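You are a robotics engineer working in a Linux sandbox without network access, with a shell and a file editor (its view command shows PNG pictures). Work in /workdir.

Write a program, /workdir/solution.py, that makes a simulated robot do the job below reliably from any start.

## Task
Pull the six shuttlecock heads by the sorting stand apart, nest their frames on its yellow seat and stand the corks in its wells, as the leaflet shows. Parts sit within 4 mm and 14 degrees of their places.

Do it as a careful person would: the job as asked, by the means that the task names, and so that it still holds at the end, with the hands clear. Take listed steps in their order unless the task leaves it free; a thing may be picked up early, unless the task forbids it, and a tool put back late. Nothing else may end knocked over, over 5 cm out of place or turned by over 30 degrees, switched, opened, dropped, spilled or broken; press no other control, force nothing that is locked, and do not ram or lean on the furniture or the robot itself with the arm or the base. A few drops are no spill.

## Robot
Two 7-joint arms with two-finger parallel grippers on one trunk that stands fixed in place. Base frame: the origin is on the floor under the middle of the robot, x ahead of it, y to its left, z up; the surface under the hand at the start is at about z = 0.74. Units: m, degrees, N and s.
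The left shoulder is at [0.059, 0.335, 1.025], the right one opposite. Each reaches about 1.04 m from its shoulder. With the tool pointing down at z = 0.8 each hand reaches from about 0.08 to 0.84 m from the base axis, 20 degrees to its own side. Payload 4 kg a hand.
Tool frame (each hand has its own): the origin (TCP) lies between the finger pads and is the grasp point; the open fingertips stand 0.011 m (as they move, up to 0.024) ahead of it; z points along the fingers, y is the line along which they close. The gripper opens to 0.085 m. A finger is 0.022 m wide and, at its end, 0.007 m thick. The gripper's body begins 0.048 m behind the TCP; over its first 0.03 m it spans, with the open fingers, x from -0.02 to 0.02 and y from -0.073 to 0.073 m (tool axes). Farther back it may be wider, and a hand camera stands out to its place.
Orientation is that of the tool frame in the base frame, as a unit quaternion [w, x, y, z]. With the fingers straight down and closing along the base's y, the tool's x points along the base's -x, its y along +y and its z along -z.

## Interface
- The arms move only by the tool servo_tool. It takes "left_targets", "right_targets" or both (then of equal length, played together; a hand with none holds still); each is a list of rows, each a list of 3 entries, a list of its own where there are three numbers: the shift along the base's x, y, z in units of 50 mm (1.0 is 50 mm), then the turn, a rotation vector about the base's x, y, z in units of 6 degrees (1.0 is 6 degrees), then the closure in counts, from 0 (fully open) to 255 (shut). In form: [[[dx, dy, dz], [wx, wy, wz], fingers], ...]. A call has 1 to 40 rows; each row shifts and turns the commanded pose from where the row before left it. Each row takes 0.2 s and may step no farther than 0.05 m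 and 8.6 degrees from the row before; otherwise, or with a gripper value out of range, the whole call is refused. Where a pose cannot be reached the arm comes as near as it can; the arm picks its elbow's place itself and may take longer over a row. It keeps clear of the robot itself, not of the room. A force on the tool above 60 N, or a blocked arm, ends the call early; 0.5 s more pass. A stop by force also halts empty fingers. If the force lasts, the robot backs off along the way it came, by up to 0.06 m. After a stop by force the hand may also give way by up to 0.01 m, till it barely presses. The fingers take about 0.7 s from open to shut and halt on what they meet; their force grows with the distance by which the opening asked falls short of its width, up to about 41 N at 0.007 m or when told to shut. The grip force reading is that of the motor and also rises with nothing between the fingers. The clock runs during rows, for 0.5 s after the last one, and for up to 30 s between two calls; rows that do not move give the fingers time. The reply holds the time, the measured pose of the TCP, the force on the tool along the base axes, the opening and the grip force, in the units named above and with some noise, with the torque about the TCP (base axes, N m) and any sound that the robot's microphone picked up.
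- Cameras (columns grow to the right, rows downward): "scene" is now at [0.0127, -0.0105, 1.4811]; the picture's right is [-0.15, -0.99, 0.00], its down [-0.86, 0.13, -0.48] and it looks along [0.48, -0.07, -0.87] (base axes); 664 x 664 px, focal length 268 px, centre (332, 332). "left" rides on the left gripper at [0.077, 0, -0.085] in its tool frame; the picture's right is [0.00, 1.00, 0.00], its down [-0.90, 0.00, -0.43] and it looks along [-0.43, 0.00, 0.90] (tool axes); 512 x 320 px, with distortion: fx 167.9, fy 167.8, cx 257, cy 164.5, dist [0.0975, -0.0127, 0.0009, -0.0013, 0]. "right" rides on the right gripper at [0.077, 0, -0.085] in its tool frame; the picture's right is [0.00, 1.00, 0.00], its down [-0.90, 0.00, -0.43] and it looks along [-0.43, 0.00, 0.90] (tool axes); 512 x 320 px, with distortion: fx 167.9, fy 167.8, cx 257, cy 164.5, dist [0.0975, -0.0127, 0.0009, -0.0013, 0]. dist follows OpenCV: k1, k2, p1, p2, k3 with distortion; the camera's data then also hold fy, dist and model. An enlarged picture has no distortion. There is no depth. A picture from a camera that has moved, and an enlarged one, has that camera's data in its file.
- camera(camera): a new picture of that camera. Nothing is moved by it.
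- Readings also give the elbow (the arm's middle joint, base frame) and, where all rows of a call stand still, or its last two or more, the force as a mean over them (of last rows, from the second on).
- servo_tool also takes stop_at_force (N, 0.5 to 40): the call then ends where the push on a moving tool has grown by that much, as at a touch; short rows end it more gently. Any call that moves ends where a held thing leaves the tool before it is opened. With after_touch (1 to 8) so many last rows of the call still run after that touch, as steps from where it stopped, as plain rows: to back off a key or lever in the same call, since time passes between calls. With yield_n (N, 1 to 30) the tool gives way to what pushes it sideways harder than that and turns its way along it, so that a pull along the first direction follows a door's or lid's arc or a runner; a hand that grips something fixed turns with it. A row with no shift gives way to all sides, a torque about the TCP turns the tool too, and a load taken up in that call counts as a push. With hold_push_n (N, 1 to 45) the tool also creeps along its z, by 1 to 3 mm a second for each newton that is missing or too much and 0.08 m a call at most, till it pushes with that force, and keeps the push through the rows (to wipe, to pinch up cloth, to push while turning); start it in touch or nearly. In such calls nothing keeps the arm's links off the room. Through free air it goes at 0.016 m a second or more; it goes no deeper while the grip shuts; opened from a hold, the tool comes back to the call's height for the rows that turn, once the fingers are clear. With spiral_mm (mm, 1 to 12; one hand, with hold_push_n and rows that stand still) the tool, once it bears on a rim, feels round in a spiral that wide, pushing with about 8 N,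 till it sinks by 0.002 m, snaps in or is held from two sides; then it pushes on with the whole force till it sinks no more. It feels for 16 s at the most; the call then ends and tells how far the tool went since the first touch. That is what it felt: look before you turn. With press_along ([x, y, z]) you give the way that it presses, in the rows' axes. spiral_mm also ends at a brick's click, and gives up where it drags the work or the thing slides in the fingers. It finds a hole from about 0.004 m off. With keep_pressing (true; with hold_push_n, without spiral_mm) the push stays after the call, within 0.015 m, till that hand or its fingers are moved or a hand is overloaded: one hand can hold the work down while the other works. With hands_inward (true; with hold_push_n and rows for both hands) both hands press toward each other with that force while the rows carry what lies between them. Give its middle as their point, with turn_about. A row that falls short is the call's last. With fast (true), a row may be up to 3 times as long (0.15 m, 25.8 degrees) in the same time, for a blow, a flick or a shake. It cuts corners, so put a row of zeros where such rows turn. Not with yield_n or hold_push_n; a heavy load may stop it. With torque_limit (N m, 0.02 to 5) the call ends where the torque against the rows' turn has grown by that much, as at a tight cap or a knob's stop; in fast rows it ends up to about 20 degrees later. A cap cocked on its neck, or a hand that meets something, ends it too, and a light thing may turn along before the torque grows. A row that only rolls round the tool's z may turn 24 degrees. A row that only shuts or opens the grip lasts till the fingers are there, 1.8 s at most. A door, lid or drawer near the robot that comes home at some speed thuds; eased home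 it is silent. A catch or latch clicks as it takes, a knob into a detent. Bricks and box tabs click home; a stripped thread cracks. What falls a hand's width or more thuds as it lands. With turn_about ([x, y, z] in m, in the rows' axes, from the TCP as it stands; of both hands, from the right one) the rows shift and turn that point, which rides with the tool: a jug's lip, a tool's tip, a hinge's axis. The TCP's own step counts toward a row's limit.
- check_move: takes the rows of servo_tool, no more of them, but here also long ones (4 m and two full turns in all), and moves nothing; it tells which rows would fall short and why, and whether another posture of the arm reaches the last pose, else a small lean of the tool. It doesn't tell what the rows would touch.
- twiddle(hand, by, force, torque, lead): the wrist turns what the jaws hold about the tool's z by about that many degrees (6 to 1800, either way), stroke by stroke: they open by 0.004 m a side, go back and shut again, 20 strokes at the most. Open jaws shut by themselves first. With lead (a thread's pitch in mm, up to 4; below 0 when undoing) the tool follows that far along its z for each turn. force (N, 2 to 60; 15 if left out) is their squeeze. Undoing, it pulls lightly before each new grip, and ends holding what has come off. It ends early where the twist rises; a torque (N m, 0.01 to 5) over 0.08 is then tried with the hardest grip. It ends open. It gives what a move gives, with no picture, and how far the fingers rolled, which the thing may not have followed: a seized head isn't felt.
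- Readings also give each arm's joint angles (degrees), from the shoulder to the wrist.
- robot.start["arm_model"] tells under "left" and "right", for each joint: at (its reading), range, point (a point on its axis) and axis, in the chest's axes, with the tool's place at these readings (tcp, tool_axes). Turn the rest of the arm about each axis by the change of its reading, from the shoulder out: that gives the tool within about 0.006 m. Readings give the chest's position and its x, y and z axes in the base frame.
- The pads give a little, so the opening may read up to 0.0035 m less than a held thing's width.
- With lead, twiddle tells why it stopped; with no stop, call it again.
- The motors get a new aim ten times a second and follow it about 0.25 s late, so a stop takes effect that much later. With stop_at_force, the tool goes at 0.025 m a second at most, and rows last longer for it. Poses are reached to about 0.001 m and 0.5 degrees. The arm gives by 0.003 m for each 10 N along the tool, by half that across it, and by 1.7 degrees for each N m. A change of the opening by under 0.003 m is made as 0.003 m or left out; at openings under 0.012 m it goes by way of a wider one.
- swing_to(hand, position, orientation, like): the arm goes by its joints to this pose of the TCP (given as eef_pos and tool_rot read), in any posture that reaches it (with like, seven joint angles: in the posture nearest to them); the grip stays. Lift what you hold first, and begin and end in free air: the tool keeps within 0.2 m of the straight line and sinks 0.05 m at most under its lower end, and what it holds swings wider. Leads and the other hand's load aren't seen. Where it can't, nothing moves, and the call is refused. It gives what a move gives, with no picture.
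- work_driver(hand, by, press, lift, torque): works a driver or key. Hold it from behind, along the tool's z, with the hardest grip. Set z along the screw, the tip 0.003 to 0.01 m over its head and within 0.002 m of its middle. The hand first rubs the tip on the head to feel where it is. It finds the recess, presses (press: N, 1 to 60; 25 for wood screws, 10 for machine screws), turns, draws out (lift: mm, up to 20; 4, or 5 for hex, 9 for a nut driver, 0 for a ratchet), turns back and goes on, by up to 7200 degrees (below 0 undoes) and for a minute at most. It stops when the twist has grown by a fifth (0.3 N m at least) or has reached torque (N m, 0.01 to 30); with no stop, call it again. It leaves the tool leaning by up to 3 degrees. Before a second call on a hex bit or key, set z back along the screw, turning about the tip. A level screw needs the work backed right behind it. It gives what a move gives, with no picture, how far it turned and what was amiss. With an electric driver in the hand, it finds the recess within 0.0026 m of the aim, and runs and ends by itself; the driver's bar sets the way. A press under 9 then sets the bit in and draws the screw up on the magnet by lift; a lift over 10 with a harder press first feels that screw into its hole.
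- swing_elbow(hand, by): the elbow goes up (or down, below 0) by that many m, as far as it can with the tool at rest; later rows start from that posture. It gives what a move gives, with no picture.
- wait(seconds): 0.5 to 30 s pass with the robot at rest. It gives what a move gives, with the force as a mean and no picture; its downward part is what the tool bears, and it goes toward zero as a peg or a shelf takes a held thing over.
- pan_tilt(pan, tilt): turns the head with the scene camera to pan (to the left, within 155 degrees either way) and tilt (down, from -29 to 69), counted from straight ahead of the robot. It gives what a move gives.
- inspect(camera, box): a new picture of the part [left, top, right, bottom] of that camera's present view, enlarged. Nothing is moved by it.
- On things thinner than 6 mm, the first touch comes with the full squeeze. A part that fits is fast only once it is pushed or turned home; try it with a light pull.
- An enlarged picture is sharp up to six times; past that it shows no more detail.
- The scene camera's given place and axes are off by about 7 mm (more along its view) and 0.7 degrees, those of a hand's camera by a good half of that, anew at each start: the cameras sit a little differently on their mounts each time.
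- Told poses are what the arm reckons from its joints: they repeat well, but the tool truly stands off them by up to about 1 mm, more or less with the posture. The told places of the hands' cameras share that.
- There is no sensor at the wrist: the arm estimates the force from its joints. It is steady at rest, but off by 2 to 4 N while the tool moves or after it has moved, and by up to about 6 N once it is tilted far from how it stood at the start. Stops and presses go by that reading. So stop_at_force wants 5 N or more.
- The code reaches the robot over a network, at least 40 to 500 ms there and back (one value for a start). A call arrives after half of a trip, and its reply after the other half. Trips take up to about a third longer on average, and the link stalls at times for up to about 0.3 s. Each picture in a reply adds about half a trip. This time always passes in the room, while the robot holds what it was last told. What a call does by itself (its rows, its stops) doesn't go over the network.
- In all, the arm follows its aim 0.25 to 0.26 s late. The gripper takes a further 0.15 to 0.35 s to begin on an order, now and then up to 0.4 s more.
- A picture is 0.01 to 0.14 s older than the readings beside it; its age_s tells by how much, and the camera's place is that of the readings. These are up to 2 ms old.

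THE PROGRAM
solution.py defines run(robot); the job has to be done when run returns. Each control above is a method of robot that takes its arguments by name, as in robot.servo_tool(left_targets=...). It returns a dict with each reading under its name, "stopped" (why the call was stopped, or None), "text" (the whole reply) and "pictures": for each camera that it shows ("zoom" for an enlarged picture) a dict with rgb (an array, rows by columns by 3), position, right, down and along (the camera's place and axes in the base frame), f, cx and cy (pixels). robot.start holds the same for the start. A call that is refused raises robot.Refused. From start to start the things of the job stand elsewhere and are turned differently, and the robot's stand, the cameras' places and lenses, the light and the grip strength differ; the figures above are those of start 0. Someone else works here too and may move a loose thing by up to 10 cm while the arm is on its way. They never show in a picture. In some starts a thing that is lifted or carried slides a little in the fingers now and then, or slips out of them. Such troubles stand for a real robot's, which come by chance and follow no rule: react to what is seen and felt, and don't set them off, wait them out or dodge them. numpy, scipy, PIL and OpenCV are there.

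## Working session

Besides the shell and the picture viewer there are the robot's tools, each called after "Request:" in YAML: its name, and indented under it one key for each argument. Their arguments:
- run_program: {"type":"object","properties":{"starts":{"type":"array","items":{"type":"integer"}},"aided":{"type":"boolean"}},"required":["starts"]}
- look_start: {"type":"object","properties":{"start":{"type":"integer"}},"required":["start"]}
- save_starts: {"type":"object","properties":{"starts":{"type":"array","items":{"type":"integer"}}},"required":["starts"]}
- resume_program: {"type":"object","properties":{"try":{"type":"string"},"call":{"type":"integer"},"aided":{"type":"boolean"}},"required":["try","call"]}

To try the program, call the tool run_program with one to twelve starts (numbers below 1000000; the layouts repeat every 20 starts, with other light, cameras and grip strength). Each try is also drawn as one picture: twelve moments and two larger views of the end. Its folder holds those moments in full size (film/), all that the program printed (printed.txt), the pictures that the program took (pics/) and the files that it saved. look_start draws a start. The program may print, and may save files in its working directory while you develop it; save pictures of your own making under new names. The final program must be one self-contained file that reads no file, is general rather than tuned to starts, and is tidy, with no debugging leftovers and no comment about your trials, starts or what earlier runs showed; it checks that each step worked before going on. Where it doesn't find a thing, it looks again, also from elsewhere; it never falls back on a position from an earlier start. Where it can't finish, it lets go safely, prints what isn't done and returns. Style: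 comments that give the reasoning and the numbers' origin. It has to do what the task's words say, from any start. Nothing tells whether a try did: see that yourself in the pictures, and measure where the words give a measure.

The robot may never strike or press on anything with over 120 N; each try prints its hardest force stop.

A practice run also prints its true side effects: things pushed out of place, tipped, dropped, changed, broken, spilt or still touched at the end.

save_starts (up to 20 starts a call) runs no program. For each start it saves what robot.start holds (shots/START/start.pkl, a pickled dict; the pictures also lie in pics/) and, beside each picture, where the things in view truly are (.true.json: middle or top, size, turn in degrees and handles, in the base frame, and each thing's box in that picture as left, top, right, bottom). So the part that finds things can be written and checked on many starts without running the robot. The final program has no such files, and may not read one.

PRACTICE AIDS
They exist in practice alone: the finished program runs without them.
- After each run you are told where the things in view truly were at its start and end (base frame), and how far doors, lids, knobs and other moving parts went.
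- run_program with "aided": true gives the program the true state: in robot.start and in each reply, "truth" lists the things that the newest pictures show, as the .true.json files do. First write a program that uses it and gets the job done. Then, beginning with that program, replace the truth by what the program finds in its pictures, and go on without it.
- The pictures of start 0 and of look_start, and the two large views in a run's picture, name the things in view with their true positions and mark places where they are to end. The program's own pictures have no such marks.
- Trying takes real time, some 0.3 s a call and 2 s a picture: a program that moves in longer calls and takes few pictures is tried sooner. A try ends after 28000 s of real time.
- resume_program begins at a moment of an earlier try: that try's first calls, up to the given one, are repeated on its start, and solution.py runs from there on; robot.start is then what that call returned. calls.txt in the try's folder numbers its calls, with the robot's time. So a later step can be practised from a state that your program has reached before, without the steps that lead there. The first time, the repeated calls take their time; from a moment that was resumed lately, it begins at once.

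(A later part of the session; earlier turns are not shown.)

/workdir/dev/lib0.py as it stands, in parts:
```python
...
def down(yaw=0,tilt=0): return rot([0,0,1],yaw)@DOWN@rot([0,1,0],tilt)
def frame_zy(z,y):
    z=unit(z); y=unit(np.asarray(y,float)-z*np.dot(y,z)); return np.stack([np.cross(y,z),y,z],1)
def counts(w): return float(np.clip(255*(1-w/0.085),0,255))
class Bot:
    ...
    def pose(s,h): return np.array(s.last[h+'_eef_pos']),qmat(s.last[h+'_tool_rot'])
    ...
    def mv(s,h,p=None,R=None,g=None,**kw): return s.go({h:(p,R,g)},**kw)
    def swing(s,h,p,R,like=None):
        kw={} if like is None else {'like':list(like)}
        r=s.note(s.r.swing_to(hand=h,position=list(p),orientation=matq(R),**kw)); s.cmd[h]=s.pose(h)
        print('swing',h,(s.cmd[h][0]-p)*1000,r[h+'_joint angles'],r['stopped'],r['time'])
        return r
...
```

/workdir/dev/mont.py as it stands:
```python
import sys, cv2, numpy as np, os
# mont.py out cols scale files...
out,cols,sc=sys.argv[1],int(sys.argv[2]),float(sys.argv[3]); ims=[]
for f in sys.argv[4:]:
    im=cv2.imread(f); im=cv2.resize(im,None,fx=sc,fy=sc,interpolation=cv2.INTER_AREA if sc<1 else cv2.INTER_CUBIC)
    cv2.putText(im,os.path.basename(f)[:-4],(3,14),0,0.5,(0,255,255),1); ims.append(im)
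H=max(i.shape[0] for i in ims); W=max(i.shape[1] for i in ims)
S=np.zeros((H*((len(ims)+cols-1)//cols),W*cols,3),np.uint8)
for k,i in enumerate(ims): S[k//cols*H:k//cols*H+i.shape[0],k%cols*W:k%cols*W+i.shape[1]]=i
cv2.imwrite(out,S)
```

```bash
cd /workdir/dev; R=$(ls -d ../runs/* | tail -1); echo $R; cut -c1-150 $R/printed.txt | sed -n 8,48p; python3 mont.py m.png 3 1 $R/d[0-46-79].png;  python3 mont.py m2.png 2 1 $R/d5.png $R/d8.png
```

```text
../runs/006_start0
right go err mm [ 0.      0.1515 -0.9034] deg 0.50 F [0.0, 0.3, 1.5] w 0.0603 0.0 J [-4.3, 29.7, -25.0, 127.5, -68.2, 30.3, 135.4]  t 93.5
right go err mm [ 0.3    -0.1485 -0.6034] deg 0.43 F [0.2, 0.1, 2.0] w 0.0389 40.8 J [-4.4, 29.6, -25.0, 127.6, -68.2, 30.3, 135.5]  t 95.6
right go err mm [ 0.4     0.1624 -0.6449] deg 0.44 F [0.3, -0.5, 0.7] w 0.0389 40.7 J [-7.6, 23.1, -21.6, 126.8, -59.6, 38.7, 128.4]  t 98.7
   >> heard: pop
right go err mm [-0.1    -0.2637 -0.1393] deg 0.20 F [-0.9, -1.1, -0.2] w 0.0389 40.0 J [-10.3, 19.0, -19.8, 126.0, -55.2, 44.4, 125.4]  t 99.6
left go err mm [0.3 0.4 1. ] deg 0.23 F [-0.4, -0.1, 1.8] w 0.0255 40.6 J [22.3, 20.4, -9.5, 116.8, 4.7, 43.0, -124.5]  t 101.3
right go err mm [ 0.8  0.6 -0.2] deg 0.30 F [1.0, -1.8, -0.3] w 0.0389 40.6 J [51.3, 29.7, 16.2, 111.5, -12.4, 40.7, 62.1]  t 103.2
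right go err mm [ 0.1  0.1 -0.8] deg 0.36 F [0.4, 0.7, -1.3] w 0.0389 40.7 J [49.4, 34.1, 13.8, 113.5, -14.2, 34.2, 63.8]  t 104.3
right go err mm [ 0.1  0.9 10. ] deg 0.30 F [-0.2, 0.4, 1.5] w 0.0389 40.6 J [49.1, 34.9, 13.3, 113.6, -14.4, 33.3, 63.9] stopped in row 5 (right hand
   >> stopped in row 5 (right hand): the force on the tool changed by as much as was asked; the commanded pose now lies on the row's line, as far alon
   T used frame [0.37, -0.069, 0.76] -89.0 1 [0.74, 0.781]
[ 0.3701 -0.0691  0.795 ]
right go err mm [0.1 0.  0. ] deg 0.00 F [0.0, 0.5, 1.1] w 0.0551 0.1 J [49.1, 34.9, 13.3, 113.6, -14.4, 33.2, 63.9]  t 108.1
right go err mm [-0.1 -0.7  0.5] deg 0.00 F [0.0, 0.3, -1.3] w 0.0551 0.1 J [50.6, 28.2, 15.2, 111.2, -11.0, 42.1, 61.1]  t 109.2
   T used frame [0.37, -0.069, 0.76] -89.0 0 [0.74, 0.78]
right go err mm [-0.3 -0.5 -0.4] deg 0.11 F [1.3, -0.5, 1.9] w 0.0551 0.0 J [48.4, 34.8, 12.3, 113.6, -13.2, 33.3, 62.8]  t 113.7
right go err mm [-0.2 -0.4  0.1] deg 0.27 F [1.6, -1.1, -0.7] w 0.0389 40.3 J [48.8, 34.6, 12.5, 113.9, -13.0, 32.9, 62.4]  t 115.6
right go err mm [ 0.2 -0.9  0.2] deg 0.42 F [-0.8, 0.3, -2.6] w 0.0389 40.2 J [51.7, 26.1, 16.3, 110.0, -9.9, 45.2, 60.0]  t 117.0
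right go err mm [ 0.2 -0.9 -0.3] deg 0.26 F [0.5, 0.3, -0.1] w 0.0389 40.9 J [49.6, 40.9, 16.0, 82.0, -12.1, 58.7, 58.8]  t 118.9
right go err mm [ 0.1 -1.1 -0.2] deg 0.26 F [1.1, 1.2, 0.8] w 0.0389 40.0 J [49.1, 43.6, 14.9, 84.1, -12.6, 54.0, 59.3]  t 120.0
right go err mm [ 0.6 -0.6 24.3] deg 0.26 F [0.3, -1.3, -0.2] w 0.0389 40.2 J [48.7, 45.0, 14.3, 84.6, -12.8, 52.0, 59.3] stopped in row 8 (right hand
   >> stopped in row 8 (right hand): the force on the tool changed by as much as was asked; the commanded pose now lies on the row's line, as far alon
[0.4706 0.0214 0.8173]
   T used frame [0.47, 0.022, 0.771] -90.0 0 [0.75, 0.791]
   T used frame [0.47, 0.022, 0.781] -89.0 0 [0.761, 0.802]
[0.4709 0.0217 0.8172] [-1.0, -2.6, 10.3] ['time: 124.3']
[0.4709 0.0228 0.8127] [-4.4, -4.0, 21.5] ['time: 126.0']
   T used frame [0.47, 0.023, 0.771] -91.0 0 [0.75, 0.791]
   T used frame [0.47, 0.023, 0.781] -90.0 1 [0.761, 0.802]
right go err mm [0.2 0.  0.1] deg 0.00 F [-0.1, -1.9, 0.2] w 0.0551 0.1 J [48.4, 45.2, 13.7, 85.0, -12.7, 51.0, 59.3]  t 128.8
right go err mm [ -1.   -1.5 -14.5] deg 0.58 F [-0.3, 1.1, -1.1] w 0.0551 0.1 J [48.4, 41.6, 14.0, 82.3, -11.1, 57.6, 58.2]  t 130.1
   T used frame [0.47, 0.022, 0.771] -91.0 0 [0.75, 0.791]
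   T used frame [0.47, 0.023, 0.781] -90.0 1 [0.761, 0.802]
right go err mm [ -1.1  -1.4 -14.4] deg 0.23 F [1.2, -1.3, 0.6] w 0.0551 0.0 J [33.3, 18.0, 16.1, 114.4, -6.4, 48.6, 76.2]  t 132.7
left go err mm [0.     0.2582 1.4093] deg 0.15 F [-0.8, -0.4, -0.5] w 0.0255 41.0 J [-14.7, 44.4, -51.7, 126.2, -31.7, 6.2, -81.0]  t 134.6
[[ 1.      0.      0.    ]
 [ 0.     -0.7431  0.6691]
 [ 0.     -0.6691 -0.7431]]
right go err mm [ -0.4     -1.1745 -14.6978] deg 0.35 F [1.7, -1.9, -0.9] w 0.0452 0.1 J [21.8, 25.5, 14.5, 129.4, -74.7, 50.2, 54.4]  t 137.9
   T used cork [0.37, 0.0, 0.841] -90.0 42 [0.824, 0.858]
right go err mm [-0.4    -9.1298 -4.7796] deg 0.26 F [0.5, -1.3, -1.8] w 0.0452 0.0 J [24.8, 31.9, 10.9, 129.5, -85.8, 46.2, 61.8] stopped in row 13 (
```

View /workdir/dev/m.png

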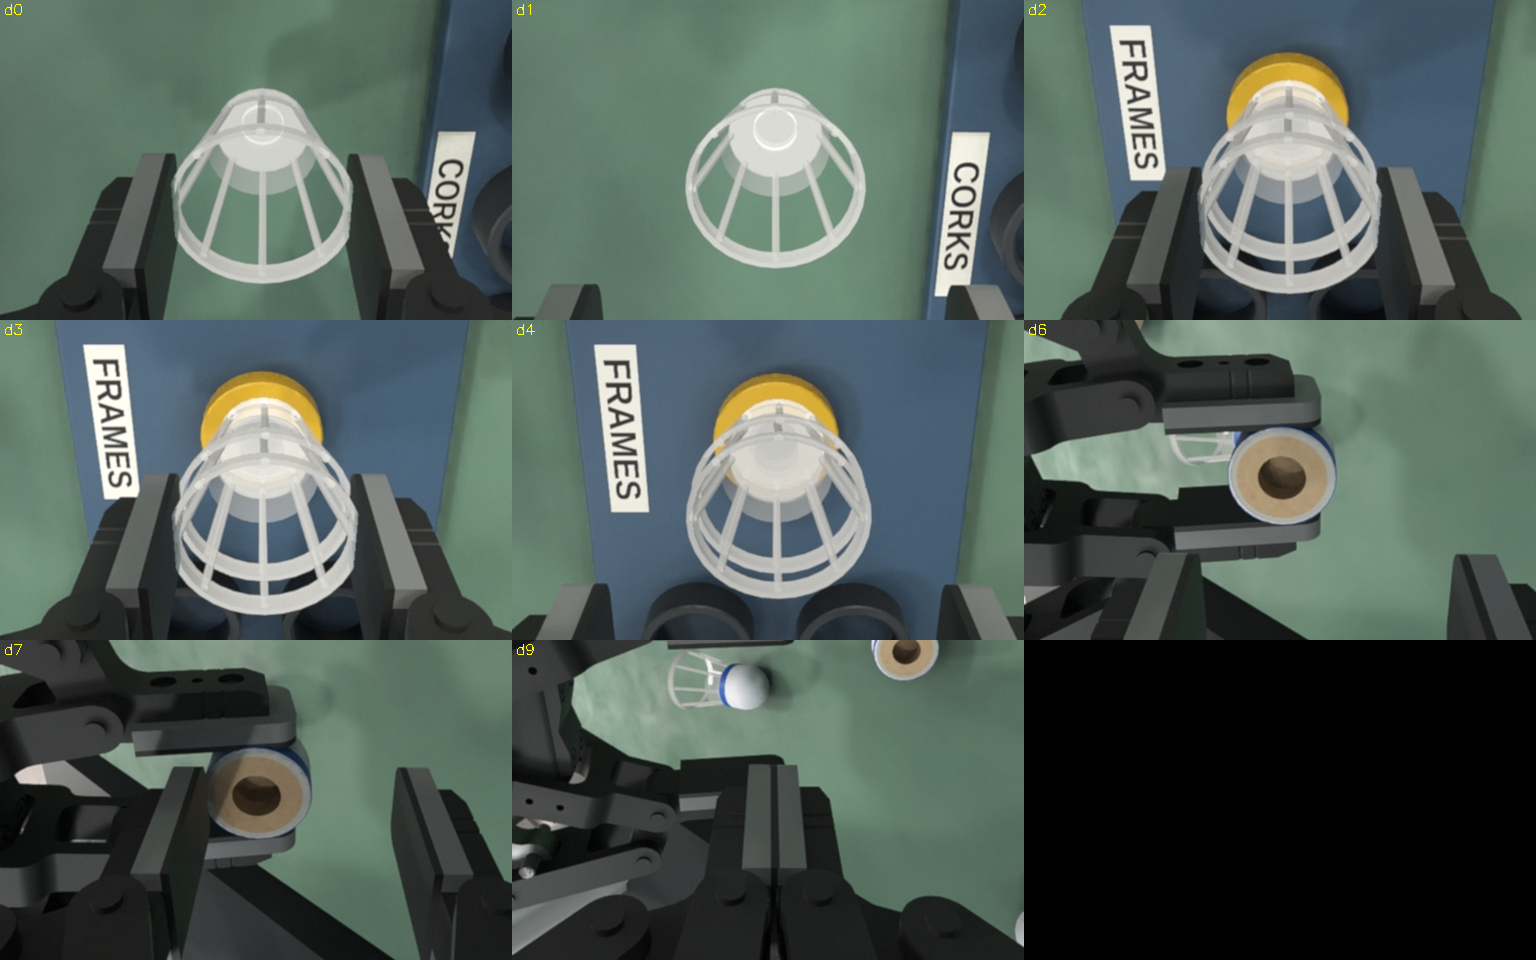

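View /workdir/dev/m2.png

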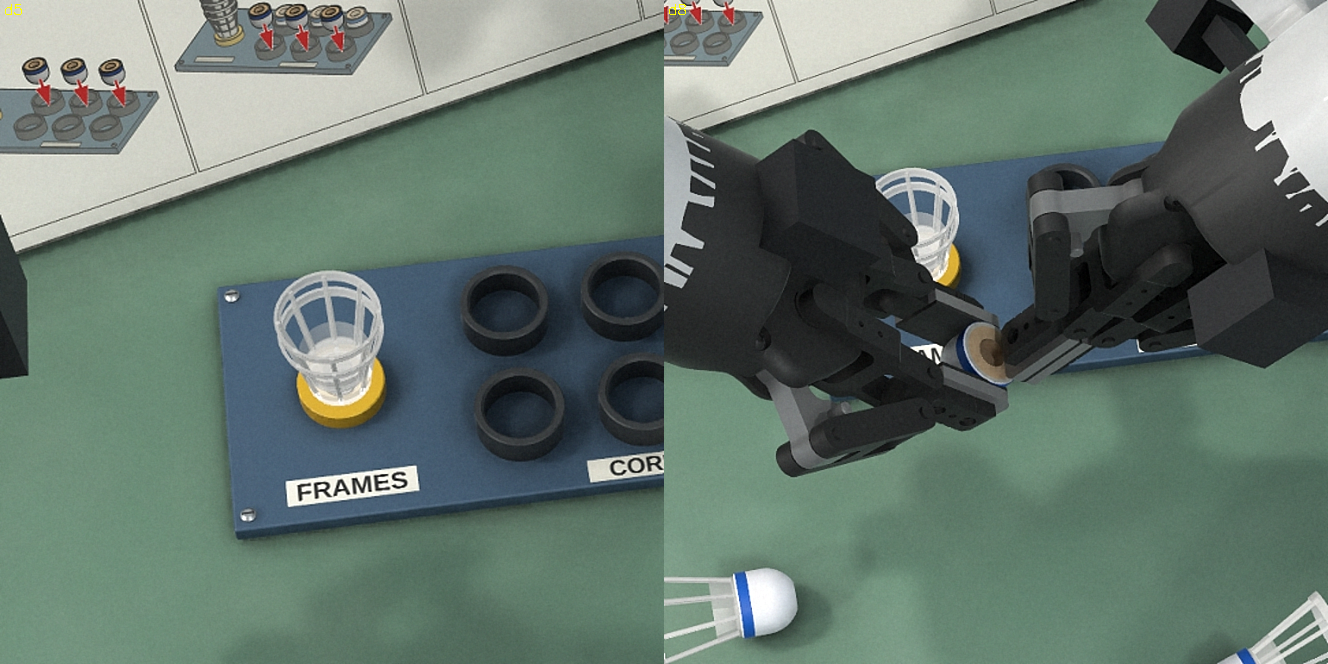

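```bash
cd /workdir/dev; cat > e5.py <<'EOF'
import builtins
def run(robot):
    b=Bot(robot)
    global print
    P=builtins.print
    print=lambda *a,**k:None
    T=robot.start['truth']
    corks=[x for x in T if x['name']=='used cork']
    x0=min(c['centre'][0] for c in corks); y0=np.mean([c['centre'][1] for c in corks])
    C=np.array([max(0.37,x0+0.05),y0,0.85])
    b.mv('right',[C[0],C[1]-0.25,1.0],down(-90),step=0.05)
    cs=sorted([c for c in corks if c['centre'][1]>y0-0.15 and -120<c['yaw']<-40 and c['centre'][0]<0.52],key=lambda c:-c['centre'][1])
    first=True
    for c in cs[:2]:
        cork=np.array(c['centre']); yaw=c['yaw']
        if first: b.swing('left',cork+[-0.03,0,0.15],down(yaw),like=[-9,31,-43,100,22,60,-150])
        first=False
        b.mv('left',cork+[0,0,0.07],down(yaw),g=counts(0.05))
        b.mv('left',cork+[0,0,0.015],step=0.015)
        b.mv('left',g=255,hold=3)
        b.mv('left',cork+[0,0,0.10],step=0.02)
        RA=frame_zy([0,-np.sin(np.radians(40)),-np.cos(np.radians(40))],[1,0,0])
        b.mv('left',C-0.015*RA[:,2],RA)
        ax=-RA[:,0]*np.cos(np.radians(8))-RA[:,2]*np.sin(np.radians(8))
        RB=frame_zy(-ax,[1,0,0])
        rim=C+ax*0.0465
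        b.mv('right',rim+ax*0.08,RB,g=counts(0.06))
        b.mv('right',rim+ax*0.012,RB,step=0.015)
        r=b.mv('right',g=255,hold=3)
        P('grip',r['left_grip_force'],r['right_grip_force'],r['left_gripper_width'],r['right_gripper_width'])
        out=[]
        for i in range(1,16):
            r=b.mv('right',rim+ax*(0.012+0.003*i),hold=2)
            gap=np.dot(b.pose('right')[0]-b.pose('left')[0],ax)*1000
            out.append('%.0f/%.1f'%(np.dot(r['left_wrist_force'],ax),gap))
            if 'pop' in r['text'] or r['stopped']: out.append([l for l in r['text'].split('\n') if not l.startswith(('left','right','chest','head','time'))]); break
        P(*out)
        b.mv('right',rim+ax*0.09)
        if b.last['right_gripper_width']<0.03: return
        b.mv('left',cork+[0,0,0.10],down(-90))
        Q=np.array([C[0]-0.02,C[1]-0.18,0.74])
        ok=[q for q in (Q+[dx,dy,0] for dx in (0,-0.04,0.04) for dy in (0,0.05,-0.05,0.1)) if min(np.linalg.norm(np.array(x['centre'])[:2]-q[:2]) for x in T)>0.05]
        Q=ok[0]
        b.mv('right',Q+[0,0,0.10],down(-90))
        b.mv('right',Q+[0,0,0.062])
        out=[]
        for i in range(1,13):
            r=b.mv('right',Q+[0,0,0.056-0.002*i],hold=2)
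            out.append('%.0f/%.1f'%(r['right_wrist_force'][2],(b.pose('right')[0][2]-0.74)*1000))
        P('push',*out)
        return
EOF
cat lib0.py e5.py > ../solution.py
```

```text
(no output)
```

Request:
run_program:
  starts: [0,1,2,3,5,6,7,8,9,12,17,19]
  aided: true

```text
start 0: the program ran to its end; ended at 65 s after 33 calls; force stops 0; side effects: used cork is still touched; used frame is still touched; picture: runs/007_start0/film.png
truly, at the start (base frame, m): used cork middle [0.43, 0.195, 0.753], turned -63.0 degrees; used frame middle [0.442, 0.171, 0.757], turned -63.0 degrees; used cork middle [0.321, 0.098, 0.753], turned 97.0 degrees; used frame middle [0.318, 0.124, 0.757], turned 97.0 degrees; used cork middle [0.338, 0.013, 0.753], turned -54.0 degrees; used frame middle [0.354, -0.008, 0.757], turned -54.0 degrees; used cork middle [0.256, -0.084, 0.753], turned -71.0 degrees; used frame middle [0.265, -0.109, 0.757], turned -71.0 degrees; used cork middle [0.327, -0.24, 0.753], turned 72.0 degrees; used frame middle [0.335, -0.215, 0.757], turned 72.0 degrees; used cork middle [0.516, -0.271, 0.753], turned -77.0 degrees; used frame middle [0.522, -0.297, 0.757], turned -77.0 degrees; setting cone middle [0.45, 0.375, 0.775], turned 90.0 degrees; leaflet middle [0.698, 0.0, 0.873], turned -74.0 degrees; setting cone middle [0.52, 0.415, 0.775], turned 90.0 degrees; setting cone middle [0.375, 0.375, 0.775], turned 90.0 degrees
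truly, at the end (base frame, m): used cork middle [0.43, 0.194, 0.838], turned -87.0 degrees; used frame middle [0.351, -0.128, 0.76], turned -90.0 degrees; used cork middle [0.321, 0.098, 0.753], turned 97.0 degrees; used frame middle [0.318, 0.124, 0.757], turned 97.0 degrees; used cork middle [0.338, 0.013, 0.753], turned -54.0 degrees; used frame middle [0.354, -0.008, 0.757], turned -54.0 degrees; used cork middle [0.256, -0.084, 0.753], turned -71.0 degrees; used frame middle [0.265, -0.109, 0.757], turned -71.0 degrees; used cork middle [0.327, -0.24, 0.753], turned 72.0 degrees; used frame middle [0.335, -0.215, 0.757], turned 72.0 degrees; used cork middle [0.516, -0.271, 0.753], turned -77.0 degrees; used frame middle [0.522, -0.297, 0.757], turned -77.0 degrees; setting cone middle [0.45, 0.375, 0.775], turned 90.0 degrees; setting cone middle [0.375, 0.375, 0.775], turned 90.0 degrees; setting cone middle [0.52, 0.415, 0.775], turned 90.0 degrees; setting cone middle [0.45, 0.45, 0.775], turned 90.0 degrees
grip 41.2 40.3 0.0255 0.0389
3/56.8 9/57.1 11/56.9 14/56.8 18/57.0 19/57.2 0/77.9 ['heard: pop']
push 0/53.5 3/52.4 8/52.4 13/52.4 17/52.3 19/51.4 20/49.7 19/47.9 20/45.8 21/43.5 22/41.5 20/39.6

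start 1: the program ran to its end; ended at 63 s after 31 calls; force stops 0; side effects: used cork is still touched; used frame is still touched; picture: runs/007_start1/film.png
truly, at the start (base frame, m): used cork middle [0.457, 0.207, 0.753], turned -36.0 degrees; used frame middle [0.478, 0.192, 0.757], turned -36.0 degrees; used cork middle [0.39, -0.004, 0.753], turned 92.0 degrees; used frame middle [0.389, 0.022, 0.757], turned 92.0 degrees; used cork middle [0.316, 0.113, 0.753], turned -102.0 degrees; used frame middle [0.311, 0.087, 0.757], turned -102.0 degrees; used cork middle [0.343, -0.053, 0.753], turned -86.0 degrees; used frame middle [0.344, -0.079, 0.757], turned -86.0 degrees; used cork middle [0.285, -0.222, 0.753], turned 47.0 degrees; used frame middle [0.303, -0.202, 0.757], turned 47.0 degrees; used cork middle [0.485, -0.181, 0.753], turned -74.0 degrees; used frame middle [0.492, -0.206, 0.757], turned -74.0 degrees; leaflet middle [0.686, -0.047, 0.873], turned -73.0 degrees; setting cone middle [0.45, 0.375, 0.775], turned 90.0 degrees; setting cone middle [0.52, 0.415, 0.775], turned 90.0 degrees; setting cone middle [0.375, 0.375, 0.775], turned 90.0 degrees
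truly, at the end (base frame, m): used cork middle [0.457, 0.207, 0.753], turned -36.0 degrees; used frame middle [0.478, 0.192, 0.757], turned -36.0 degrees; used cork middle [0.39, -0.004, 0.753], turned 92.0 degrees; used frame middle [0.389, 0.022, 0.757], turned 92.0 degrees; used frame middle [0.351, -0.152, 0.76], turned -90.0 degrees; used cork middle [0.343, -0.053, 0.753], turned -86.0 degrees; used frame middle [0.344, -0.079, 0.757], turned -86.0 degrees; used cork middle [0.285, -0.222, 0.753], turned 47.0 degrees; used frame middle [0.303, -0.202, 0.757], turned 47.0 degrees; used cork middle [0.485, -0.181, 0.753], turned -74.0 degrees; used frame middle [0.492, -0.206, 0.757], turned -74.0 degrees; setting cone middle [0.375, 0.375, 0.775], turned 90.0 degrees; setting cone middle [0.45, 0.375, 0.775], turned 90.0 degrees; scrap tray middle [0.34, -0.46, 0.755], turned -90.0 degrees; red speed band middle [0.285, 0.434, 0.759], turned 90.0 degrees; leaflet middle [0.686, -0.047, 0.873], turned -73.0 degrees
grip 37.2 36.2 0.0256 0.0388
3/57.3 7/57.3 10/57.4 14/57.4 1/71.7 ['heard: pop']
push 2/54.1 4/52.8 10/52.8 15/52.8 19/52.7 21/52.5 22/49.8 21/48.3 21/45.7 21/43.8 20/41.9 20/39.4

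start 2: the program crashed; ended at 3 s after 2 calls; force stops 0; side effects: none; picture: runs/007_start2/film.png
truly, at the start (base frame, m): used cork middle [0.543, 0.141, 0.753], turned -73.0 degrees; used frame middle [0.55, 0.116, 0.757], turned -73.0 degrees; used cork middle [0.47, 0.022, 0.753], turned 77.0 degrees; used frame middle [0.476, 0.048, 0.757], turned 77.0 degrees; used cork middle [0.393, -0.078, 0.753], turned -46.0 degrees; used frame middle [0.411, -0.097, 0.757], turned -46.0 degrees; used cork middle [0.457, -0.163, 0.753], turned -110.0 degrees; used frame middle [0.448, -0.187, 0.757], turned -110.0 degrees; used cork middle [0.367, -0.269, 0.753], turned 87.0 degrees; used frame middle [0.368, -0.243, 0.757], turned 87.0 degrees; used cork middle [0.439, -0.301, 0.753], turned -34.0 degrees; used frame middle [0.46, -0.316, 0.757], turned -34.0 degrees; setting cone middle [0.55, 0.325, 0.775], turned 90.0 degrees; setting cone middle [0.475, 0.325, 0.775], turned 90.0 degrees; scrap tray middle [0.44, -0.51, 0.755], turned -90.0 degrees; leaflet middle [0.795, 0.023, 0.873], turned -103.0 degrees
truly, at the end (base frame, m): used cork middle [0.543, 0.141, 0.753], turned -73.0 degrees; used frame middle [0.55, 0.116, 0.757], turned -73.0 degrees; used cork middle [0.47, 0.022, 0.753], turned 77.0 degrees; used frame middle [0.476, 0.048, 0.757], turned 77.0 degrees; used cork middle [0.393, -0.078, 0.753], turned -46.0 degrees; used frame middle [0.411, -0.097, 0.757], turned -46.0 degrees; used cork middle [0.457, -0.163, 0.753], turned -110.0 degrees; used frame middle [0.448, -0.187, 0.757], turned -110.0 degrees; used cork middle [0.367, -0.269, 0.753], turned 87.0 degrees; used frame middle [0.368, -0.243, 0.757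], turned 87.0 degrees; used cork middle [0.439, -0.301, 0.753], turned -34.0 degrees; used frame middle [0.46, -0.316, 0.757], turned -34.0 degrees; scrap tray middle [0.44, -0.51, 0.755], turned -90.0 degrees; setting cone middle [0.55, 0.325, 0.775], turned 90.0 degrees; setting cone middle [0.475, 0.325, 0.775], turned 90.0 degrees; red thumb nut middle [0.49, -0.65, 0.864], turned -90.0 degrees
Traceback (most recent call last):
  File "solution.py", line 88, in run
    if first: b.swing('left',cork+[-0.03,0,0.15],down(yaw),like=[-9,31,-43,100,22,60,-150])
              ~~~~~~~^^^^^^^^^^^^^^^^^^^^^^^^^^^^^^^^^^^^^^^^^^^^^^^^^^^^^^^^^^^^^^^^^^^^^^
  File "solution.py", line 46, in swing
    r=s.note(s.r.swing_to(hand=h,position=list(p),orientation=matq(R),**kw)); s.cmd[h]=s.pose(h)
             ~~~~~~~~~~~~^^^^^^^^^^^^^^^^^^^^^^^^^^^^^^^^^^^^^^^^^^^^^^^^^^
Refused: it found no way there; nothing moved

start 3: the program crashed; ended at 3 s after 2 calls; force stops 0; side effects: none; picture: runs/007_start3/film.png
truly, at the start (base frame, m): used cork middle [0.5, 0.093, 0.753], turned -14.0 degrees; used frame middle [0.525, 0.087, 0.757], turned -14.0 degrees; used cork middle [0.424, 0.188, 0.753], turned 56.0 degrees; used frame middle [0.438, 0.209, 0.757], turned 56.0 degrees; used cork middle [0.257, 0.034, 0.753], turned -61.0 degrees; used frame middle [0.269, 0.011, 0.757], turned -61.0 degrees; used cork middle [0.35, -0.017, 0.753], turned -97.0 degrees; used frame middle [0.346, -0.043, 0.757], turned -97.0 degrees; used cork middle [0.345, -0.178, 0.753], turned 62.0 degrees; used frame middle [0.357, -0.155, 0.757], turned 62.0 degrees; used cork middle [0.484, -0.228, 0.753], turned -33.0 degrees; used frame middle [0.506, -0.242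, 0.757], turned -33.0 degrees; setting cone middle [0.45, 0.375, 0.775], turned 90.0 degrees; setting cone middle [0.52, 0.415, 0.775], turned 90.0 degrees; setting cone middle [0.375, 0.375, 0.775], turned 90.0 degrees; leaflet middle [0.731, 0.0, 0.873], turned -102.0 degrees
truly, at the end (base frame, m): used cork middle [0.5, 0.093, 0.753], turned -14.0 degrees; used frame middle [0.525, 0.087, 0.757], turned -14.0 degrees; used cork middle [0.424, 0.188, 0.753], turned 56.0 degrees; used frame middle [0.438, 0.209, 0.757], turned 56.0 degrees; used cork middle [0.257, 0.034, 0.753], turned -61.0 degrees; used frame middle [0.269, 0.011, 0.757], turned -61.0 degrees; used cork middle [0.35, -0.017, 0.753], turned -97.0 degrees; used frame middle [0.346, -0.043, 0.757], turned -97.0 degrees; used cork middle [0.345, -0.178, 0.753], turned 62.0 degrees; used frame middle [0.357, -0.155, 0.757], turned 62.0 degrees; used cork middle [0.484, -0.228, 0.753], turned -33.0 degrees; used frame middle [0.506, -0.242, 0.757], turned -33.0 degrees; setting cone middle [0.45, 0.375, 0.775], turned 90.0 degrees; scrap tray middle [0.34, -0.46, 0.755], turned -90.0 degrees; setting cone middle [0.52, 0.415, 0.775], turned 90.0 degrees; setting cone middle [0.375, 0.375, 0.775], turned 90.0 degrees
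Traceback (most recent call last):
  File "solution.py", line 88, in run
    if first: b.swing('left',cork+[-0.03,0,0.15],down(yaw),like=[-9,31,-43,100,22,60,-150])
              ~~~~~~~^^^^^^^^^^^^^^^^^^^^^^^^^^^^^^^^^^^^^^^^^^^^^^^^^^^^^^^^^^^^^^^^^^^^^^
  File "solution.py", line 46, in swing
    r=s.note(s.r.swing_to(hand=h,position=list(p),orientation=matq(R),**kw)); s.cmd[h]=s.pose(h)
             ~~~~~~~~~~~~^^^^^^^^^^^^^^^^^^^^^^^^^^^^^^^^^^^^^^^^^^^^^^^^^^
Refused: it found no way there; nothing moved

start 5: the program ran to its end; ended at 69 s after 33 calls; force stops 0; side effects: used cork is still touched; used frame is still touched; picture: runs/007_start5/film.png
truly, at the start (base frame, m): used cork middle [0.566, 0.271, 0.753], turned -70.0 degrees; used frame middle [0.575, 0.246, 0.757], turned -70.0 degrees; used cork middle [0.475, 0.221, 0.753], turned 62.0 degrees; used frame middle [0.488, 0.244, 0.757], turned 62.0 degrees; used cork middle [0.397, 0.137, 0.753], turned -101.0 degrees; used frame middle [0.392, 0.112, 0.757], turned -101.0 degrees; used cork middle [0.431, -0.067, 0.753], turned -66.0 degrees; used frame middle [0.441, -0.091, 0.757], turned -66.0 degrees; used cork middle [0.433, -0.277, 0.753], turned 80.0 degrees; used frame middle [0.438, -0.251, 0.757], turned 80.0 degrees; used cork middle [0.615, -0.178, 0.753], turned -68.0 degrees; used frame middle [0.625, -0.202, 0.757], turned -68.0 degrees; setting cone middle [0.5, 0.425, 0.775], turned 90.0 degrees; setting cone middle [0.425, 0.425, 0.775], turned 90.0 degrees; leaflet middle [0.764, 0.095, 0.873], turned -85.0 degrees; scrap tray middle [0.39, -0.41, 0.755], turned -90.0 degrees
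truly, at the end (base frame, m): used cork middle [0.566, 0.271, 0.753], turned -70.0 degrees; used frame middle [0.575, 0.246, 0.757], turned -70.0 degrees; used cork middle [0.475, 0.221, 0.753], turned 62.0 degrees; used frame middle [0.488, 0.244, 0.757], turned 62.0 degrees; used cork middle [0.396, 0.137, 0.837], turned -95.0 degrees; used frame middle [0.429, -0.163, 0.76], turned -90.0 degrees; used cork middle [0.431, -0.067, 0.753], turned -66.0 degrees; used frame middle [0.441, -0.091, 0.757], turned -66.0 degrees; used cork middle [0.433, -0.277, 0.753], turned 80.0 degrees; used frame middle [0.438, -0.251, 0.757], turned 80.0 degrees; used cork middle [0.615, -0.178, 0.753], turned -68.0 degrees; used frame middle [0.625, -0.202, 0.757], turned -68.0 degrees; scrap tray middle [0.39, -0.41, 0.755], turned -90.0 degrees; setting cone middle [0.425, 0.425, 0.775], turned 90.0 degrees; setting cone middle [0.5, 0.425, 0.775], turned 90.0 degrees; leaflet middle [0.764, 0.095, 0.873], turned -85.0 degrees
grip 37.3 37.5 0.0256 0.0387
3/56.8 6/57.0 10/57.2 12/57.1 14/57.2 18/57.1 2/77.2 ['heard: pop']
push -0/54.5 4/54.5 9/54.5 13/54.5 16/54.0 18/53.7 19/52.1 19/49.9 19/48.4 19/46.2 19/43.9 19/42.0

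start 6: the program ran to its end; ended at 67 s after 35 calls; force stops 0; side effects: used cork is still touched; used frame is still touched; picture: runs/007_start6/film.png
truly, at the start (base frame, m): used cork middle [0.468, 0.11, 0.753], turned -82.0 degrees; used frame middle [0.472, 0.085, 0.757], turned -82.0 degrees; used cork middle [0.362, 0.107, 0.753], turned 38.0 degrees; used frame middle [0.382, 0.123, 0.757], turned 38.0 degrees; used cork middle [0.315, 0.033, 0.753], turned -105.0 degrees; used frame middle [0.308, 0.008, 0.757], turned -105.0 degrees; used cork middle [0.308, -0.127, 0.753], turned -138.0 degrees; used frame middle [0.288, -0.144, 0.757], turned -138.0 degrees; used cork middle [0.33, -0.247, 0.753], turned 40.0 degrees; used frame middle [0.35, -0.231, 0.757], turned 40.0 degrees; used cork middle [0.579, -0.225, 0.753], turned -25.0 degrees; used frame middle [0.602, -0.236, 0.757], turned -25.0 degrees; leaflet middle [0.706, 0.025, 0.873], turned -94.0 degrees; setting cone middle [0.45, 0.325, 0.775], turned 90.0 degrees; setting cone middle [0.375, 0.325, 0.775], turned 90.0 degrees; scrap tray middle [0.34, -0.51, 0.755], turned -90.0 degrees
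truly, at the end (base frame, m): used cork middle [0.468, 0.111, 0.838], turned -94.0 degrees; used frame middle [0.391, -0.188, 0.76], turned -90.0 degrees; used cork middle [0.362, 0.107, 0.753], turned 38.0 degrees; used frame middle [0.382, 0.123, 0.757], turned 38.0 degrees; used cork middle [0.315, 0.033, 0.753], turned -105.0 degrees; used frame middle [0.308, 0.008, 0.757], turned -105.0 degrees; used cork middle [0.308, -0.127, 0.753], turned -138.0 degrees; used frame middle [0.288, -0.144, 0.757], turned -138.0 degrees; used cork middle [0.33, -0.247, 0.753], turned 40.0 degrees; used frame middle [0.35, -0.231, 0.757], turned 40.0 degrees; used cork middle [0.579, -0.225, 0.753], turned -25.0 degrees; used frame middle [0.602, -0.236, 0.757], turned -25.0 degrees; setting cone middle [0.45, 0.325, 0.775], turned 90.0 degrees; leaflet middle [0.706, 0.025, 0.873], turned -94.0 degrees; setting cone middle [0.375, 0.325, 0.775], turned 90.0 degrees; setting cone middle [0.52, 0.365, 0.775], turned 90.0 degrees
grip 43.6 44.2 0.0256 0.0388
3/56.6 7/56.4 10/56.3 13/56.5 15/56.9 18/56.7 21/56.8 24/57.1 2/82.1 ['heard: pop']
push 3/54.1 6/54.1 11/54.1 16/54.0 17/53.2 20/52.1 19/50.5 21/47.9 21/46.1 22/44.3 21/42.1 20/40.2

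start 7: the program crashed; ended at 3 s after 2 calls; force stops 0; side effects: none; picture: runs/007_start7/film.png
truly, at the start (base frame, m): used cork middle [0.561, 0.185, 0.753], turned -25.0 degrees; used frame middle [0.585, 0.174, 0.757], turned -25.0 degrees; used cork middle [0.281, 0.079, 0.753], turned 83.0 degrees; used frame middle [0.284, 0.105, 0.757], turned 83.0 degrees; used cork middle [0.27, -0.032, 0.753], turned -41.0 degrees; used frame middle [0.29, -0.049, 0.757], turned -41.0 degrees; used cork middle [0.366, -0.052, 0.753], turned -92.0 degrees; used frame middle [0.365, -0.078, 0.757], turned -92.0 degrees; used cork middle [0.28, -0.188, 0.753], turned 51.0 degrees; used frame middle [0.296, -0.168, 0.757], turned 51.0 degrees; used cork middle [0.521, -0.228, 0.753], turned -48.0 degrees; used frame middle [0.538, -0.247, 0.757], turned -48.0 degrees; setting cone middle [0.45, 0.375, 0.775], turned 90.0 degrees; setting cone middle [0.375, 0.375, 0.775], turned 90.0 degrees; setting cone middle [0.52, 0.415, 0.775], turned 90.0 degrees; setting cone middle [0.45, 0.45, 0.775], turned 90.0 degrees
truly, at the end (base frame, m): used cork middle [0.561, 0.185, 0.753], turned -25.0 degrees; used frame middle [0.585, 0.174, 0.757], turned -25.0 degrees; used cork middle [0.281, 0.079, 0.753], turned 83.0 degrees; used frame middle [0.284, 0.105, 0.757], turned 83.0 degrees; used cork middle [0.27, -0.032, 0.753], turned -41.0 degrees; used frame middle [0.29, -0.049, 0.757], turned -41.0 degrees; used cork middle [0.366, -0.052, 0.753], turned -92.0 degrees; used frame middle [0.365, -0.078, 0.757], turned -92.0 degrees; used cork middle [0.28, -0.188, 0.753], turned 51.0 degrees; used frame middle [0.296, -0.168, 0.757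], turned 51.0 degrees; used cork middle [0.521, -0.228, 0.753], turned -48.0 degrees; used frame middle [0.538, -0.247, 0.757], turned -48.0 degrees; scrap tray middle [0.34, -0.46, 0.755], turned -90.0 degrees; red thumb nut middle [0.39, -0.6, 0.864], turned -90.0 degrees; setting cone middle [0.45, 0.375, 0.775], turned 90.0 degrees; setting cone middle [0.375, 0.375, 0.775], turned 90.0 degrees
Traceback (most recent call last):
  File "solution.py", line 88, in run
    if first: b.swing('left',cork+[-0.03,0,0.15],down(yaw),like=[-9,31,-43,100,22,60,-150])
              ~~~~~~~^^^^^^^^^^^^^^^^^^^^^^^^^^^^^^^^^^^^^^^^^^^^^^^^^^^^^^^^^^^^^^^^^^^^^^
  File "solution.py", line 46, in swing
    r=s.note(s.r.swing_to(hand=h,position=list(p),orientation=matq(R),**kw)); s.cmd[h]=s.pose(h)
             ~~~~~~~~~~~~^^^^^^^^^^^^^^^^^^^^^^^^^^^^^^^^^^^^^^^^^^^^^^^^^^
Refused: it found no way there; nothing moved

start 8: the program ran to its end; ended at 69 s after 33 calls; force stops 0; side effects: used cork is still touched; used frame is still touched; picture: runs/007_start8/film.png
truly, at the start (base frame, m): used cork middle [0.417, 0.301, 0.753], turned -30.0 degrees; used frame middle [0.439, 0.288, 0.757], turned -30.0 degrees; used cork middle [0.433, 0.181, 0.753], turned 44.0 degrees; used frame middle [0.452, 0.199, 0.757], turned 44.0 degrees; used cork middle [0.384, 0.029, 0.753], turned -101.0 degrees; used frame middle [0.379, 0.004, 0.757], turned -101.0 degrees; used cork middle [0.307, 0.001, 0.753], turned -109.0 degrees; used frame middle [0.299, -0.023, 0.757], turned -109.0 degrees; used cork middle [0.346, -0.198, 0.753], turned 69.0 degrees; used frame middle [0.355, -0.174, 0.757], turned 69.0 degrees; used cork middle [0.443, -0.176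, 0.753], turned -35.0 degrees; used frame middle [0.464, -0.191, 0.757], turned -35.0 degrees; setting cone middle [0.45, 0.475, 0.775], turned 90.0 degrees; setting cone middle [0.52, 0.515, 0.775], turned 90.0 degrees; setting cone middle [0.375, 0.475, 0.775], turned 90.0 degrees; setting cone middle [0.45, 0.55, 0.775], turned 90.0 degrees
truly, at the end (base frame, m): used cork middle [0.417, 0.301, 0.753], turned -30.0 degrees; used frame middle [0.439, 0.288, 0.757], turned -30.0 degrees; used cork middle [0.433, 0.181, 0.753], turned 44.0 degrees; used frame middle [0.452, 0.199, 0.757], turned 44.0 degrees; used cork middle [0.384, 0.03, 0.837], turned -86.0 degrees; used frame middle [0.352, -0.107, 0.76], turned -90.0 degrees; used cork middle [0.307, 0.001, 0.753], turned -109.0 degrees; used frame middle [0.299, -0.023, 0.757], turned -109.0 degrees; used cork middle [0.346, -0.198, 0.753], turned 69.0 degrees; used frame middle [0.355, -0.174, 0.757], turned 69.0 degrees; used cork middle [0.443, -0.176, 0.753], turned -35.0 degrees; used frame middle [0.464, -0.191, 0.757], turned -35.0 degrees; scrap tray middle [0.34, -0.36, 0.755], turned -90.0 degrees; leaflet middle [0.702, -0.013, 0.873], turned -80.0 degrees
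grip 39.2 38.4 0.0256 0.0388
1/57.4 5/57.1 9/57.6 11/57.4 13/57.7 17/57.9 -1/77.0 ['heard: pop']
push -0/54.5 4/54.4 10/54.4 14/54.5 17/54.0 19/53.2 19/51.2 19/49.2 19/47.3 19/45.0 19/43.1 19/41.7

start 9: the program ran to its end; ended at 51 s after 32 calls; force stops 0; side effects: used cork is still touched; used frame is still touched; picture: runs/007_start9/film.png
truly, at the start (base frame, m): used cork middle [0.484, 0.32, 0.753], turned -60.0 degrees; used frame middle [0.497, 0.298, 0.757], turned -60.0 degrees; used cork middle [0.381, 0.163, 0.753], turned 78.0 degrees; used frame middle [0.387, 0.189, 0.757], turned 78.0 degrees; used cork middle [0.279, 0.144, 0.753], turned -73.0 degrees; used frame middle [0.286, 0.119, 0.757], turned -73.0 degrees; used cork middle [0.253, 0.058, 0.753], turned -81.0 degrees; used frame middle [0.257, 0.032, 0.757], turned -81.0 degrees; used cork middle [0.36, -0.109, 0.753], turned 66.0 degrees; used frame middle [0.37, -0.085, 0.757], turned 66.0 degrees; used cork middle [0.471, -0.108, 0.753], turned -33.0 degrees; used frame middle [0.493, -0.122, 0.757], turned -33.0 degrees; setting cone middle [0.52, 0.515, 0.775], turned 90.0 degrees; setting cone middle [0.45, 0.475, 0.775], turned 90.0 degrees; setting cone middle [0.45, 0.55, 0.775], turned 90.0 degrees; setting cone middle [0.375, 0.475, 0.775], turned 90.0 degrees
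truly, at the end (base frame, m): used cork middle [0.484, 0.321, 0.839], turned -84.0 degrees; used frame middle [0.352, -0.001, 0.76], turned -90.0 degrees; used cork middle [0.381, 0.163, 0.753], turned 78.0 degrees; used frame middle [0.387, 0.189, 0.757], turned 78.0 degrees; used cork middle [0.279, 0.144, 0.753], turned -73.0 degrees; used frame middle [0.286, 0.119, 0.757], turned -73.0 degrees; used cork middle [0.253, 0.058, 0.753], turned -81.0 degrees; used frame middle [0.257, 0.032, 0.757], turned -81.0 degrees; used cork middle [0.36, -0.109, 0.753], turned 66.0 degrees; used frame middle [0.37, -0.085, 0.757], turned 66.0 degrees; used cork middle [0.471, -0.108, 0.753], turned -33.0 degrees; used frame middle [0.493, -0.122, 0.757], turned -33.0 degrees; setting cone middle [0.45, 0.475, 0.775], turned 90.0 degrees; setting cone middle [0.375, 0.475, 0.775], turned 90.0 degrees; setting cone middle [0.52, 0.515, 0.775], turned 90.0 degrees; setting cone middle [0.45, 0.55, 0.775], turned 90.0 degrees
grip 51.0 50.3 0.0255 0.0389
3/56.9 8/57.2 11/57.2 15/57.5 17/57.9 1/75.4 ['heard: pop']
push 1/54.3 5/54.3 10/54.3 14/54.3 15/54.0 18/53.5 18/52.0 18/50.2 18/48.3 18/46.3 19/44.0 19/41.5

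start 12: the program crashed; ended at 3 s after 2 calls; force stops 0; side effects: none; picture: runs/007_start12/film.png
truly, at the start (base frame, m): used cork middle [0.555, 0.126, 0.753], turned -71.0 degrees; used frame middle [0.564, 0.101, 0.757], turned -71.0 degrees; used cork middle [0.298, 0.057, 0.753], turned 34.0 degrees; used frame middle [0.319, 0.071, 0.757], turned 34.0 degrees; used cork middle [0.333, -0.045, 0.753], turned -57.0 degrees; used frame middle [0.347, -0.067, 0.757], turned -57.0 degrees; used cork middle [0.336, -0.153, 0.753], turned -114.0 degrees; used frame middle [0.325, -0.177, 0.757], turned -114.0 degrees; used cork middle [0.405, -0.224, 0.753], turned 57.0 degrees; used frame middle [0.419, -0.202, 0.757], turned 57.0 degrees; used cork middle [0.438, -0.296, 0.753], turned -22.0 degrees; used frame middle [0.462, -0.306, 0.757], turned -22.0 degrees; setting cone middle [0.5, 0.325, 0.775], turned 90.0 degrees; leaflet middle [0.704, -0.174, 0.873], turned -98.0 degrees; setting cone middle [0.425, 0.325, 0.775], turned 90.0 degrees; setting cone middle [0.57, 0.365, 0.775], turned 90.0 degrees
truly, at the end (base frame, m): used cork middle [0.555, 0.126, 0.753], turned -71.0 degrees; used frame middle [0.564, 0.101, 0.757], turned -71.0 degrees; used cork middle [0.298, 0.057, 0.753], turned 34.0 degrees; used frame middle [0.319, 0.071, 0.757], turned 34.0 degrees; used cork middle [0.333, -0.045, 0.753], turned -57.0 degrees; used frame middle [0.347, -0.067, 0.757], turned -57.0 degrees; used cork middle [0.336, -0.153, 0.753], turned -114.0 degrees; used frame middle [0.325, -0.177, 0.757], turned -114.0 degrees; used cork middle [0.405, -0.224, 0.753], turned 57.0 degrees; used frame middle [0.419, -0.202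, 0.757], turned 57.0 degrees; used cork middle [0.438, -0.296, 0.753], turned -22.0 degrees; used frame middle [0.462, -0.306, 0.757], turned -22.0 degrees; setting cone middle [0.5, 0.325, 0.775], turned 90.0 degrees; scrap tray middle [0.39, -0.51, 0.755], turned -90.0 degrees; setting cone middle [0.425, 0.325, 0.775], turned 90.0 degrees; setting cone middle [0.57, 0.365, 0.775], turned 90.0 degrees
Traceback (most recent call last):
  File "solution.py", line 88, in run
    if first: b.swing('left',cork+[-0.03,0,0.15],down(yaw),like=[-9,31,-43,100,22,60,-150])
              ~~~~~~~^^^^^^^^^^^^^^^^^^^^^^^^^^^^^^^^^^^^^^^^^^^^^^^^^^^^^^^^^^^^^^^^^^^^^^
  File "solution.py", line 46, in swing
    r=s.note(s.r.swing_to(hand=h,position=list(p),orientation=matq(R),**kw)); s.cmd[h]=s.pose(h)
             ~~~~~~~~~~~~^^^^^^^^^^^^^^^^^^^^^^^^^^^^^^^^^^^^^^^^^^^^^^^^^^
Refused: it found no way there; nothing moved

start 17: the program ran to its end; ended at 62 s after 31 calls; force stops 0; side effects: used cork is still touched; used frame is still touched; picture: runs/007_start17/film.png
truly, at the start (base frame, m): used cork middle [0.489, 0.163, 0.753], turned -40.0 degrees; used frame middle [0.509, 0.147, 0.757], turned -40.0 degrees; used cork middle [0.367, 0.058, 0.753], turned 99.0 degrees; used frame middle [0.363, 0.084, 0.757], turned 99.0 degrees; used cork middle [0.445, -0.012, 0.753], turned -95.0 degrees; used frame middle [0.443, -0.038, 0.757], turned -95.0 degrees; used cork middle [0.475, -0.106, 0.753], turned -100.0 degrees; used frame middle [0.47, -0.131, 0.757], turned -100.0 degrees; used cork middle [0.442, -0.323, 0.753], turned 54.0 degrees; used frame middle [0.458, -0.302, 0.757], turned 54.0 degrees; used cork middle [0.586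, -0.259, 0.753], turned -47.0 degrees; used frame middle [0.603, -0.278, 0.757], turned -47.0 degrees; setting cone middle [0.475, 0.325, 0.775], turned 90.0 degrees; scrap tray middle [0.44, -0.51, 0.755], turned -90.0 degrees; setting cone middle [0.55, 0.325, 0.775], turned 90.0 degrees; red thumb nut middle [0.49, -0.65, 0.864], turned -90.0 degrees
truly, at the end (base frame, m): used cork middle [0.489, 0.163, 0.753], turned -40.0 degrees; used frame middle [0.509, 0.147, 0.757], turned -40.0 degrees; used cork middle [0.367, 0.058, 0.753], turned 99.0 degrees; used frame middle [0.363, 0.084, 0.757], turned 99.0 degrees; used cork middle [0.444, -0.012, 0.838], turned -84.0 degrees; used frame middle [0.397, -0.26, 0.76], turned -90.0 degrees; used cork middle [0.475, -0.106, 0.753], turned -100.0 degrees; used frame middle [0.47, -0.131, 0.757], turned -100.0 degrees; used cork middle [0.442, -0.323, 0.753], turned 54.0 degrees; used frame middle [0.458, -0.302, 0.757], turned 54.0 degrees; used cork middle [0.586, -0.259, 0.753], turned -47.0 degrees; used frame middle [0.603, -0.278, 0.757], turned -47.0 degrees; scrap tray middle [0.44, -0.51, 0.755], turned -90.0 degrees; setting cone middle [0.475, 0.325, 0.775], turned 90.0 degrees; leaflet middle [0.778, -0.171, 0.873], turned -98.0 degrees; setting cone middle [0.55, 0.325, 0.775], turned 90.0 degrees
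grip 48.5 49.0 0.0256 0.0388
5/56.1 8/56.0 8/56.0 14/56.2 2/70.7 ['heard: pop']
push -0/53.6 2/52.3 6/52.3 11/52.3 16/52.3 21/51.8 20/49.4 21/47.8 21/45.5 21/43.3 22/41.6 22/39.5

start 19: the program ran to its end; ended at 65 s after 33 calls; force stops 0; side effects: used cork is still touched; used frame is still touched; picture: runs/007_start19/film.png
truly, at the start (base frame, m): used cork middle [0.426, 0.117, 0.753], turned -50.0 degrees; used frame middle [0.442, 0.097, 0.757], turned -50.0 degrees; used cork middle [0.276, 0.1, 0.753], turned 79.0 degrees; used frame middle [0.281, 0.126, 0.757], turned 79.0 degrees; used cork middle [0.297, -0.017, 0.753], turned -84.0 degrees; used frame middle [0.299, -0.043, 0.757], turned -84.0 degrees; used cork middle [0.366, -0.132, 0.753], turned -77.0 degrees; used frame middle [0.372, -0.157, 0.757], turned -77.0 degrees; used cork middle [0.27, -0.13, 0.753], turned 24.0 degrees; used frame middle [0.294, -0.119, 0.757], turned 24.0 degrees; used cork middle [0.543, -0.212, 0.753], turned -67.0 degrees; used frame middle [0.553, -0.236, 0.757], turned -67.0 degrees; setting cone middle [0.45, 0.375, 0.775], turned 90.0 degrees; setting cone middle [0.375, 0.375, 0.775], turned 90.0 degrees; setting cone middle [0.52, 0.415, 0.775], turned 90.0 degrees; setting cone middle [0.45, 0.45, 0.775], turned 90.0 degrees
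truly, at the end (base frame, m): used cork middle [0.425, 0.117, 0.837], turned -88.0 degrees; used frame middle [0.351, -0.227, 0.76], turned -90.0 degrees; used cork middle [0.276, 0.1, 0.753], turned 79.0 degrees; used frame middle [0.281, 0.126, 0.757], turned 79.0 degrees; used cork middle [0.297, -0.017, 0.753], turned -84.0 degrees; used frame middle [0.299, -0.043, 0.757], turned -84.0 degrees; used cork middle [0.366, -0.132, 0.753], turned -77.0 degrees; used frame middle [0.372, -0.157, 0.757], turned -77.0 degrees; used cork middle [0.27, -0.13, 0.753], turned 24.0 degrees; used frame middle [0.294, -0.119, 0.757], turned 24.0 degrees; used cork middle [0.543, -0.212, 0.753], turned -67.0 degrees; used frame middle [0.553, -0.236, 0.757], turned -67.0 degrees; scrap tray middle [0.34, -0.46, 0.755], turned -90.0 degrees; setting cone middle [0.45, 0.375, 0.775], turned 90.0 degrees; setting cone middle [0.375, 0.375, 0.775], turned 90.0 degrees; setting cone middle [0.52, 0.415, 0.775], turned 90.0 degrees
grip 41.1 40.3 0.0256 0.0387
2/56.2 5/56.6 9/56.6 11/56.8 15/56.6 18/57.2 -1/77.4 ['heard: pop']
push -1/54.2 4/53.8 8/53.8 14/53.8 18/53.0 21/51.6 19/50.0 20/48.0 19/46.3 19/43.9 19/41.6 20/39.7
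```

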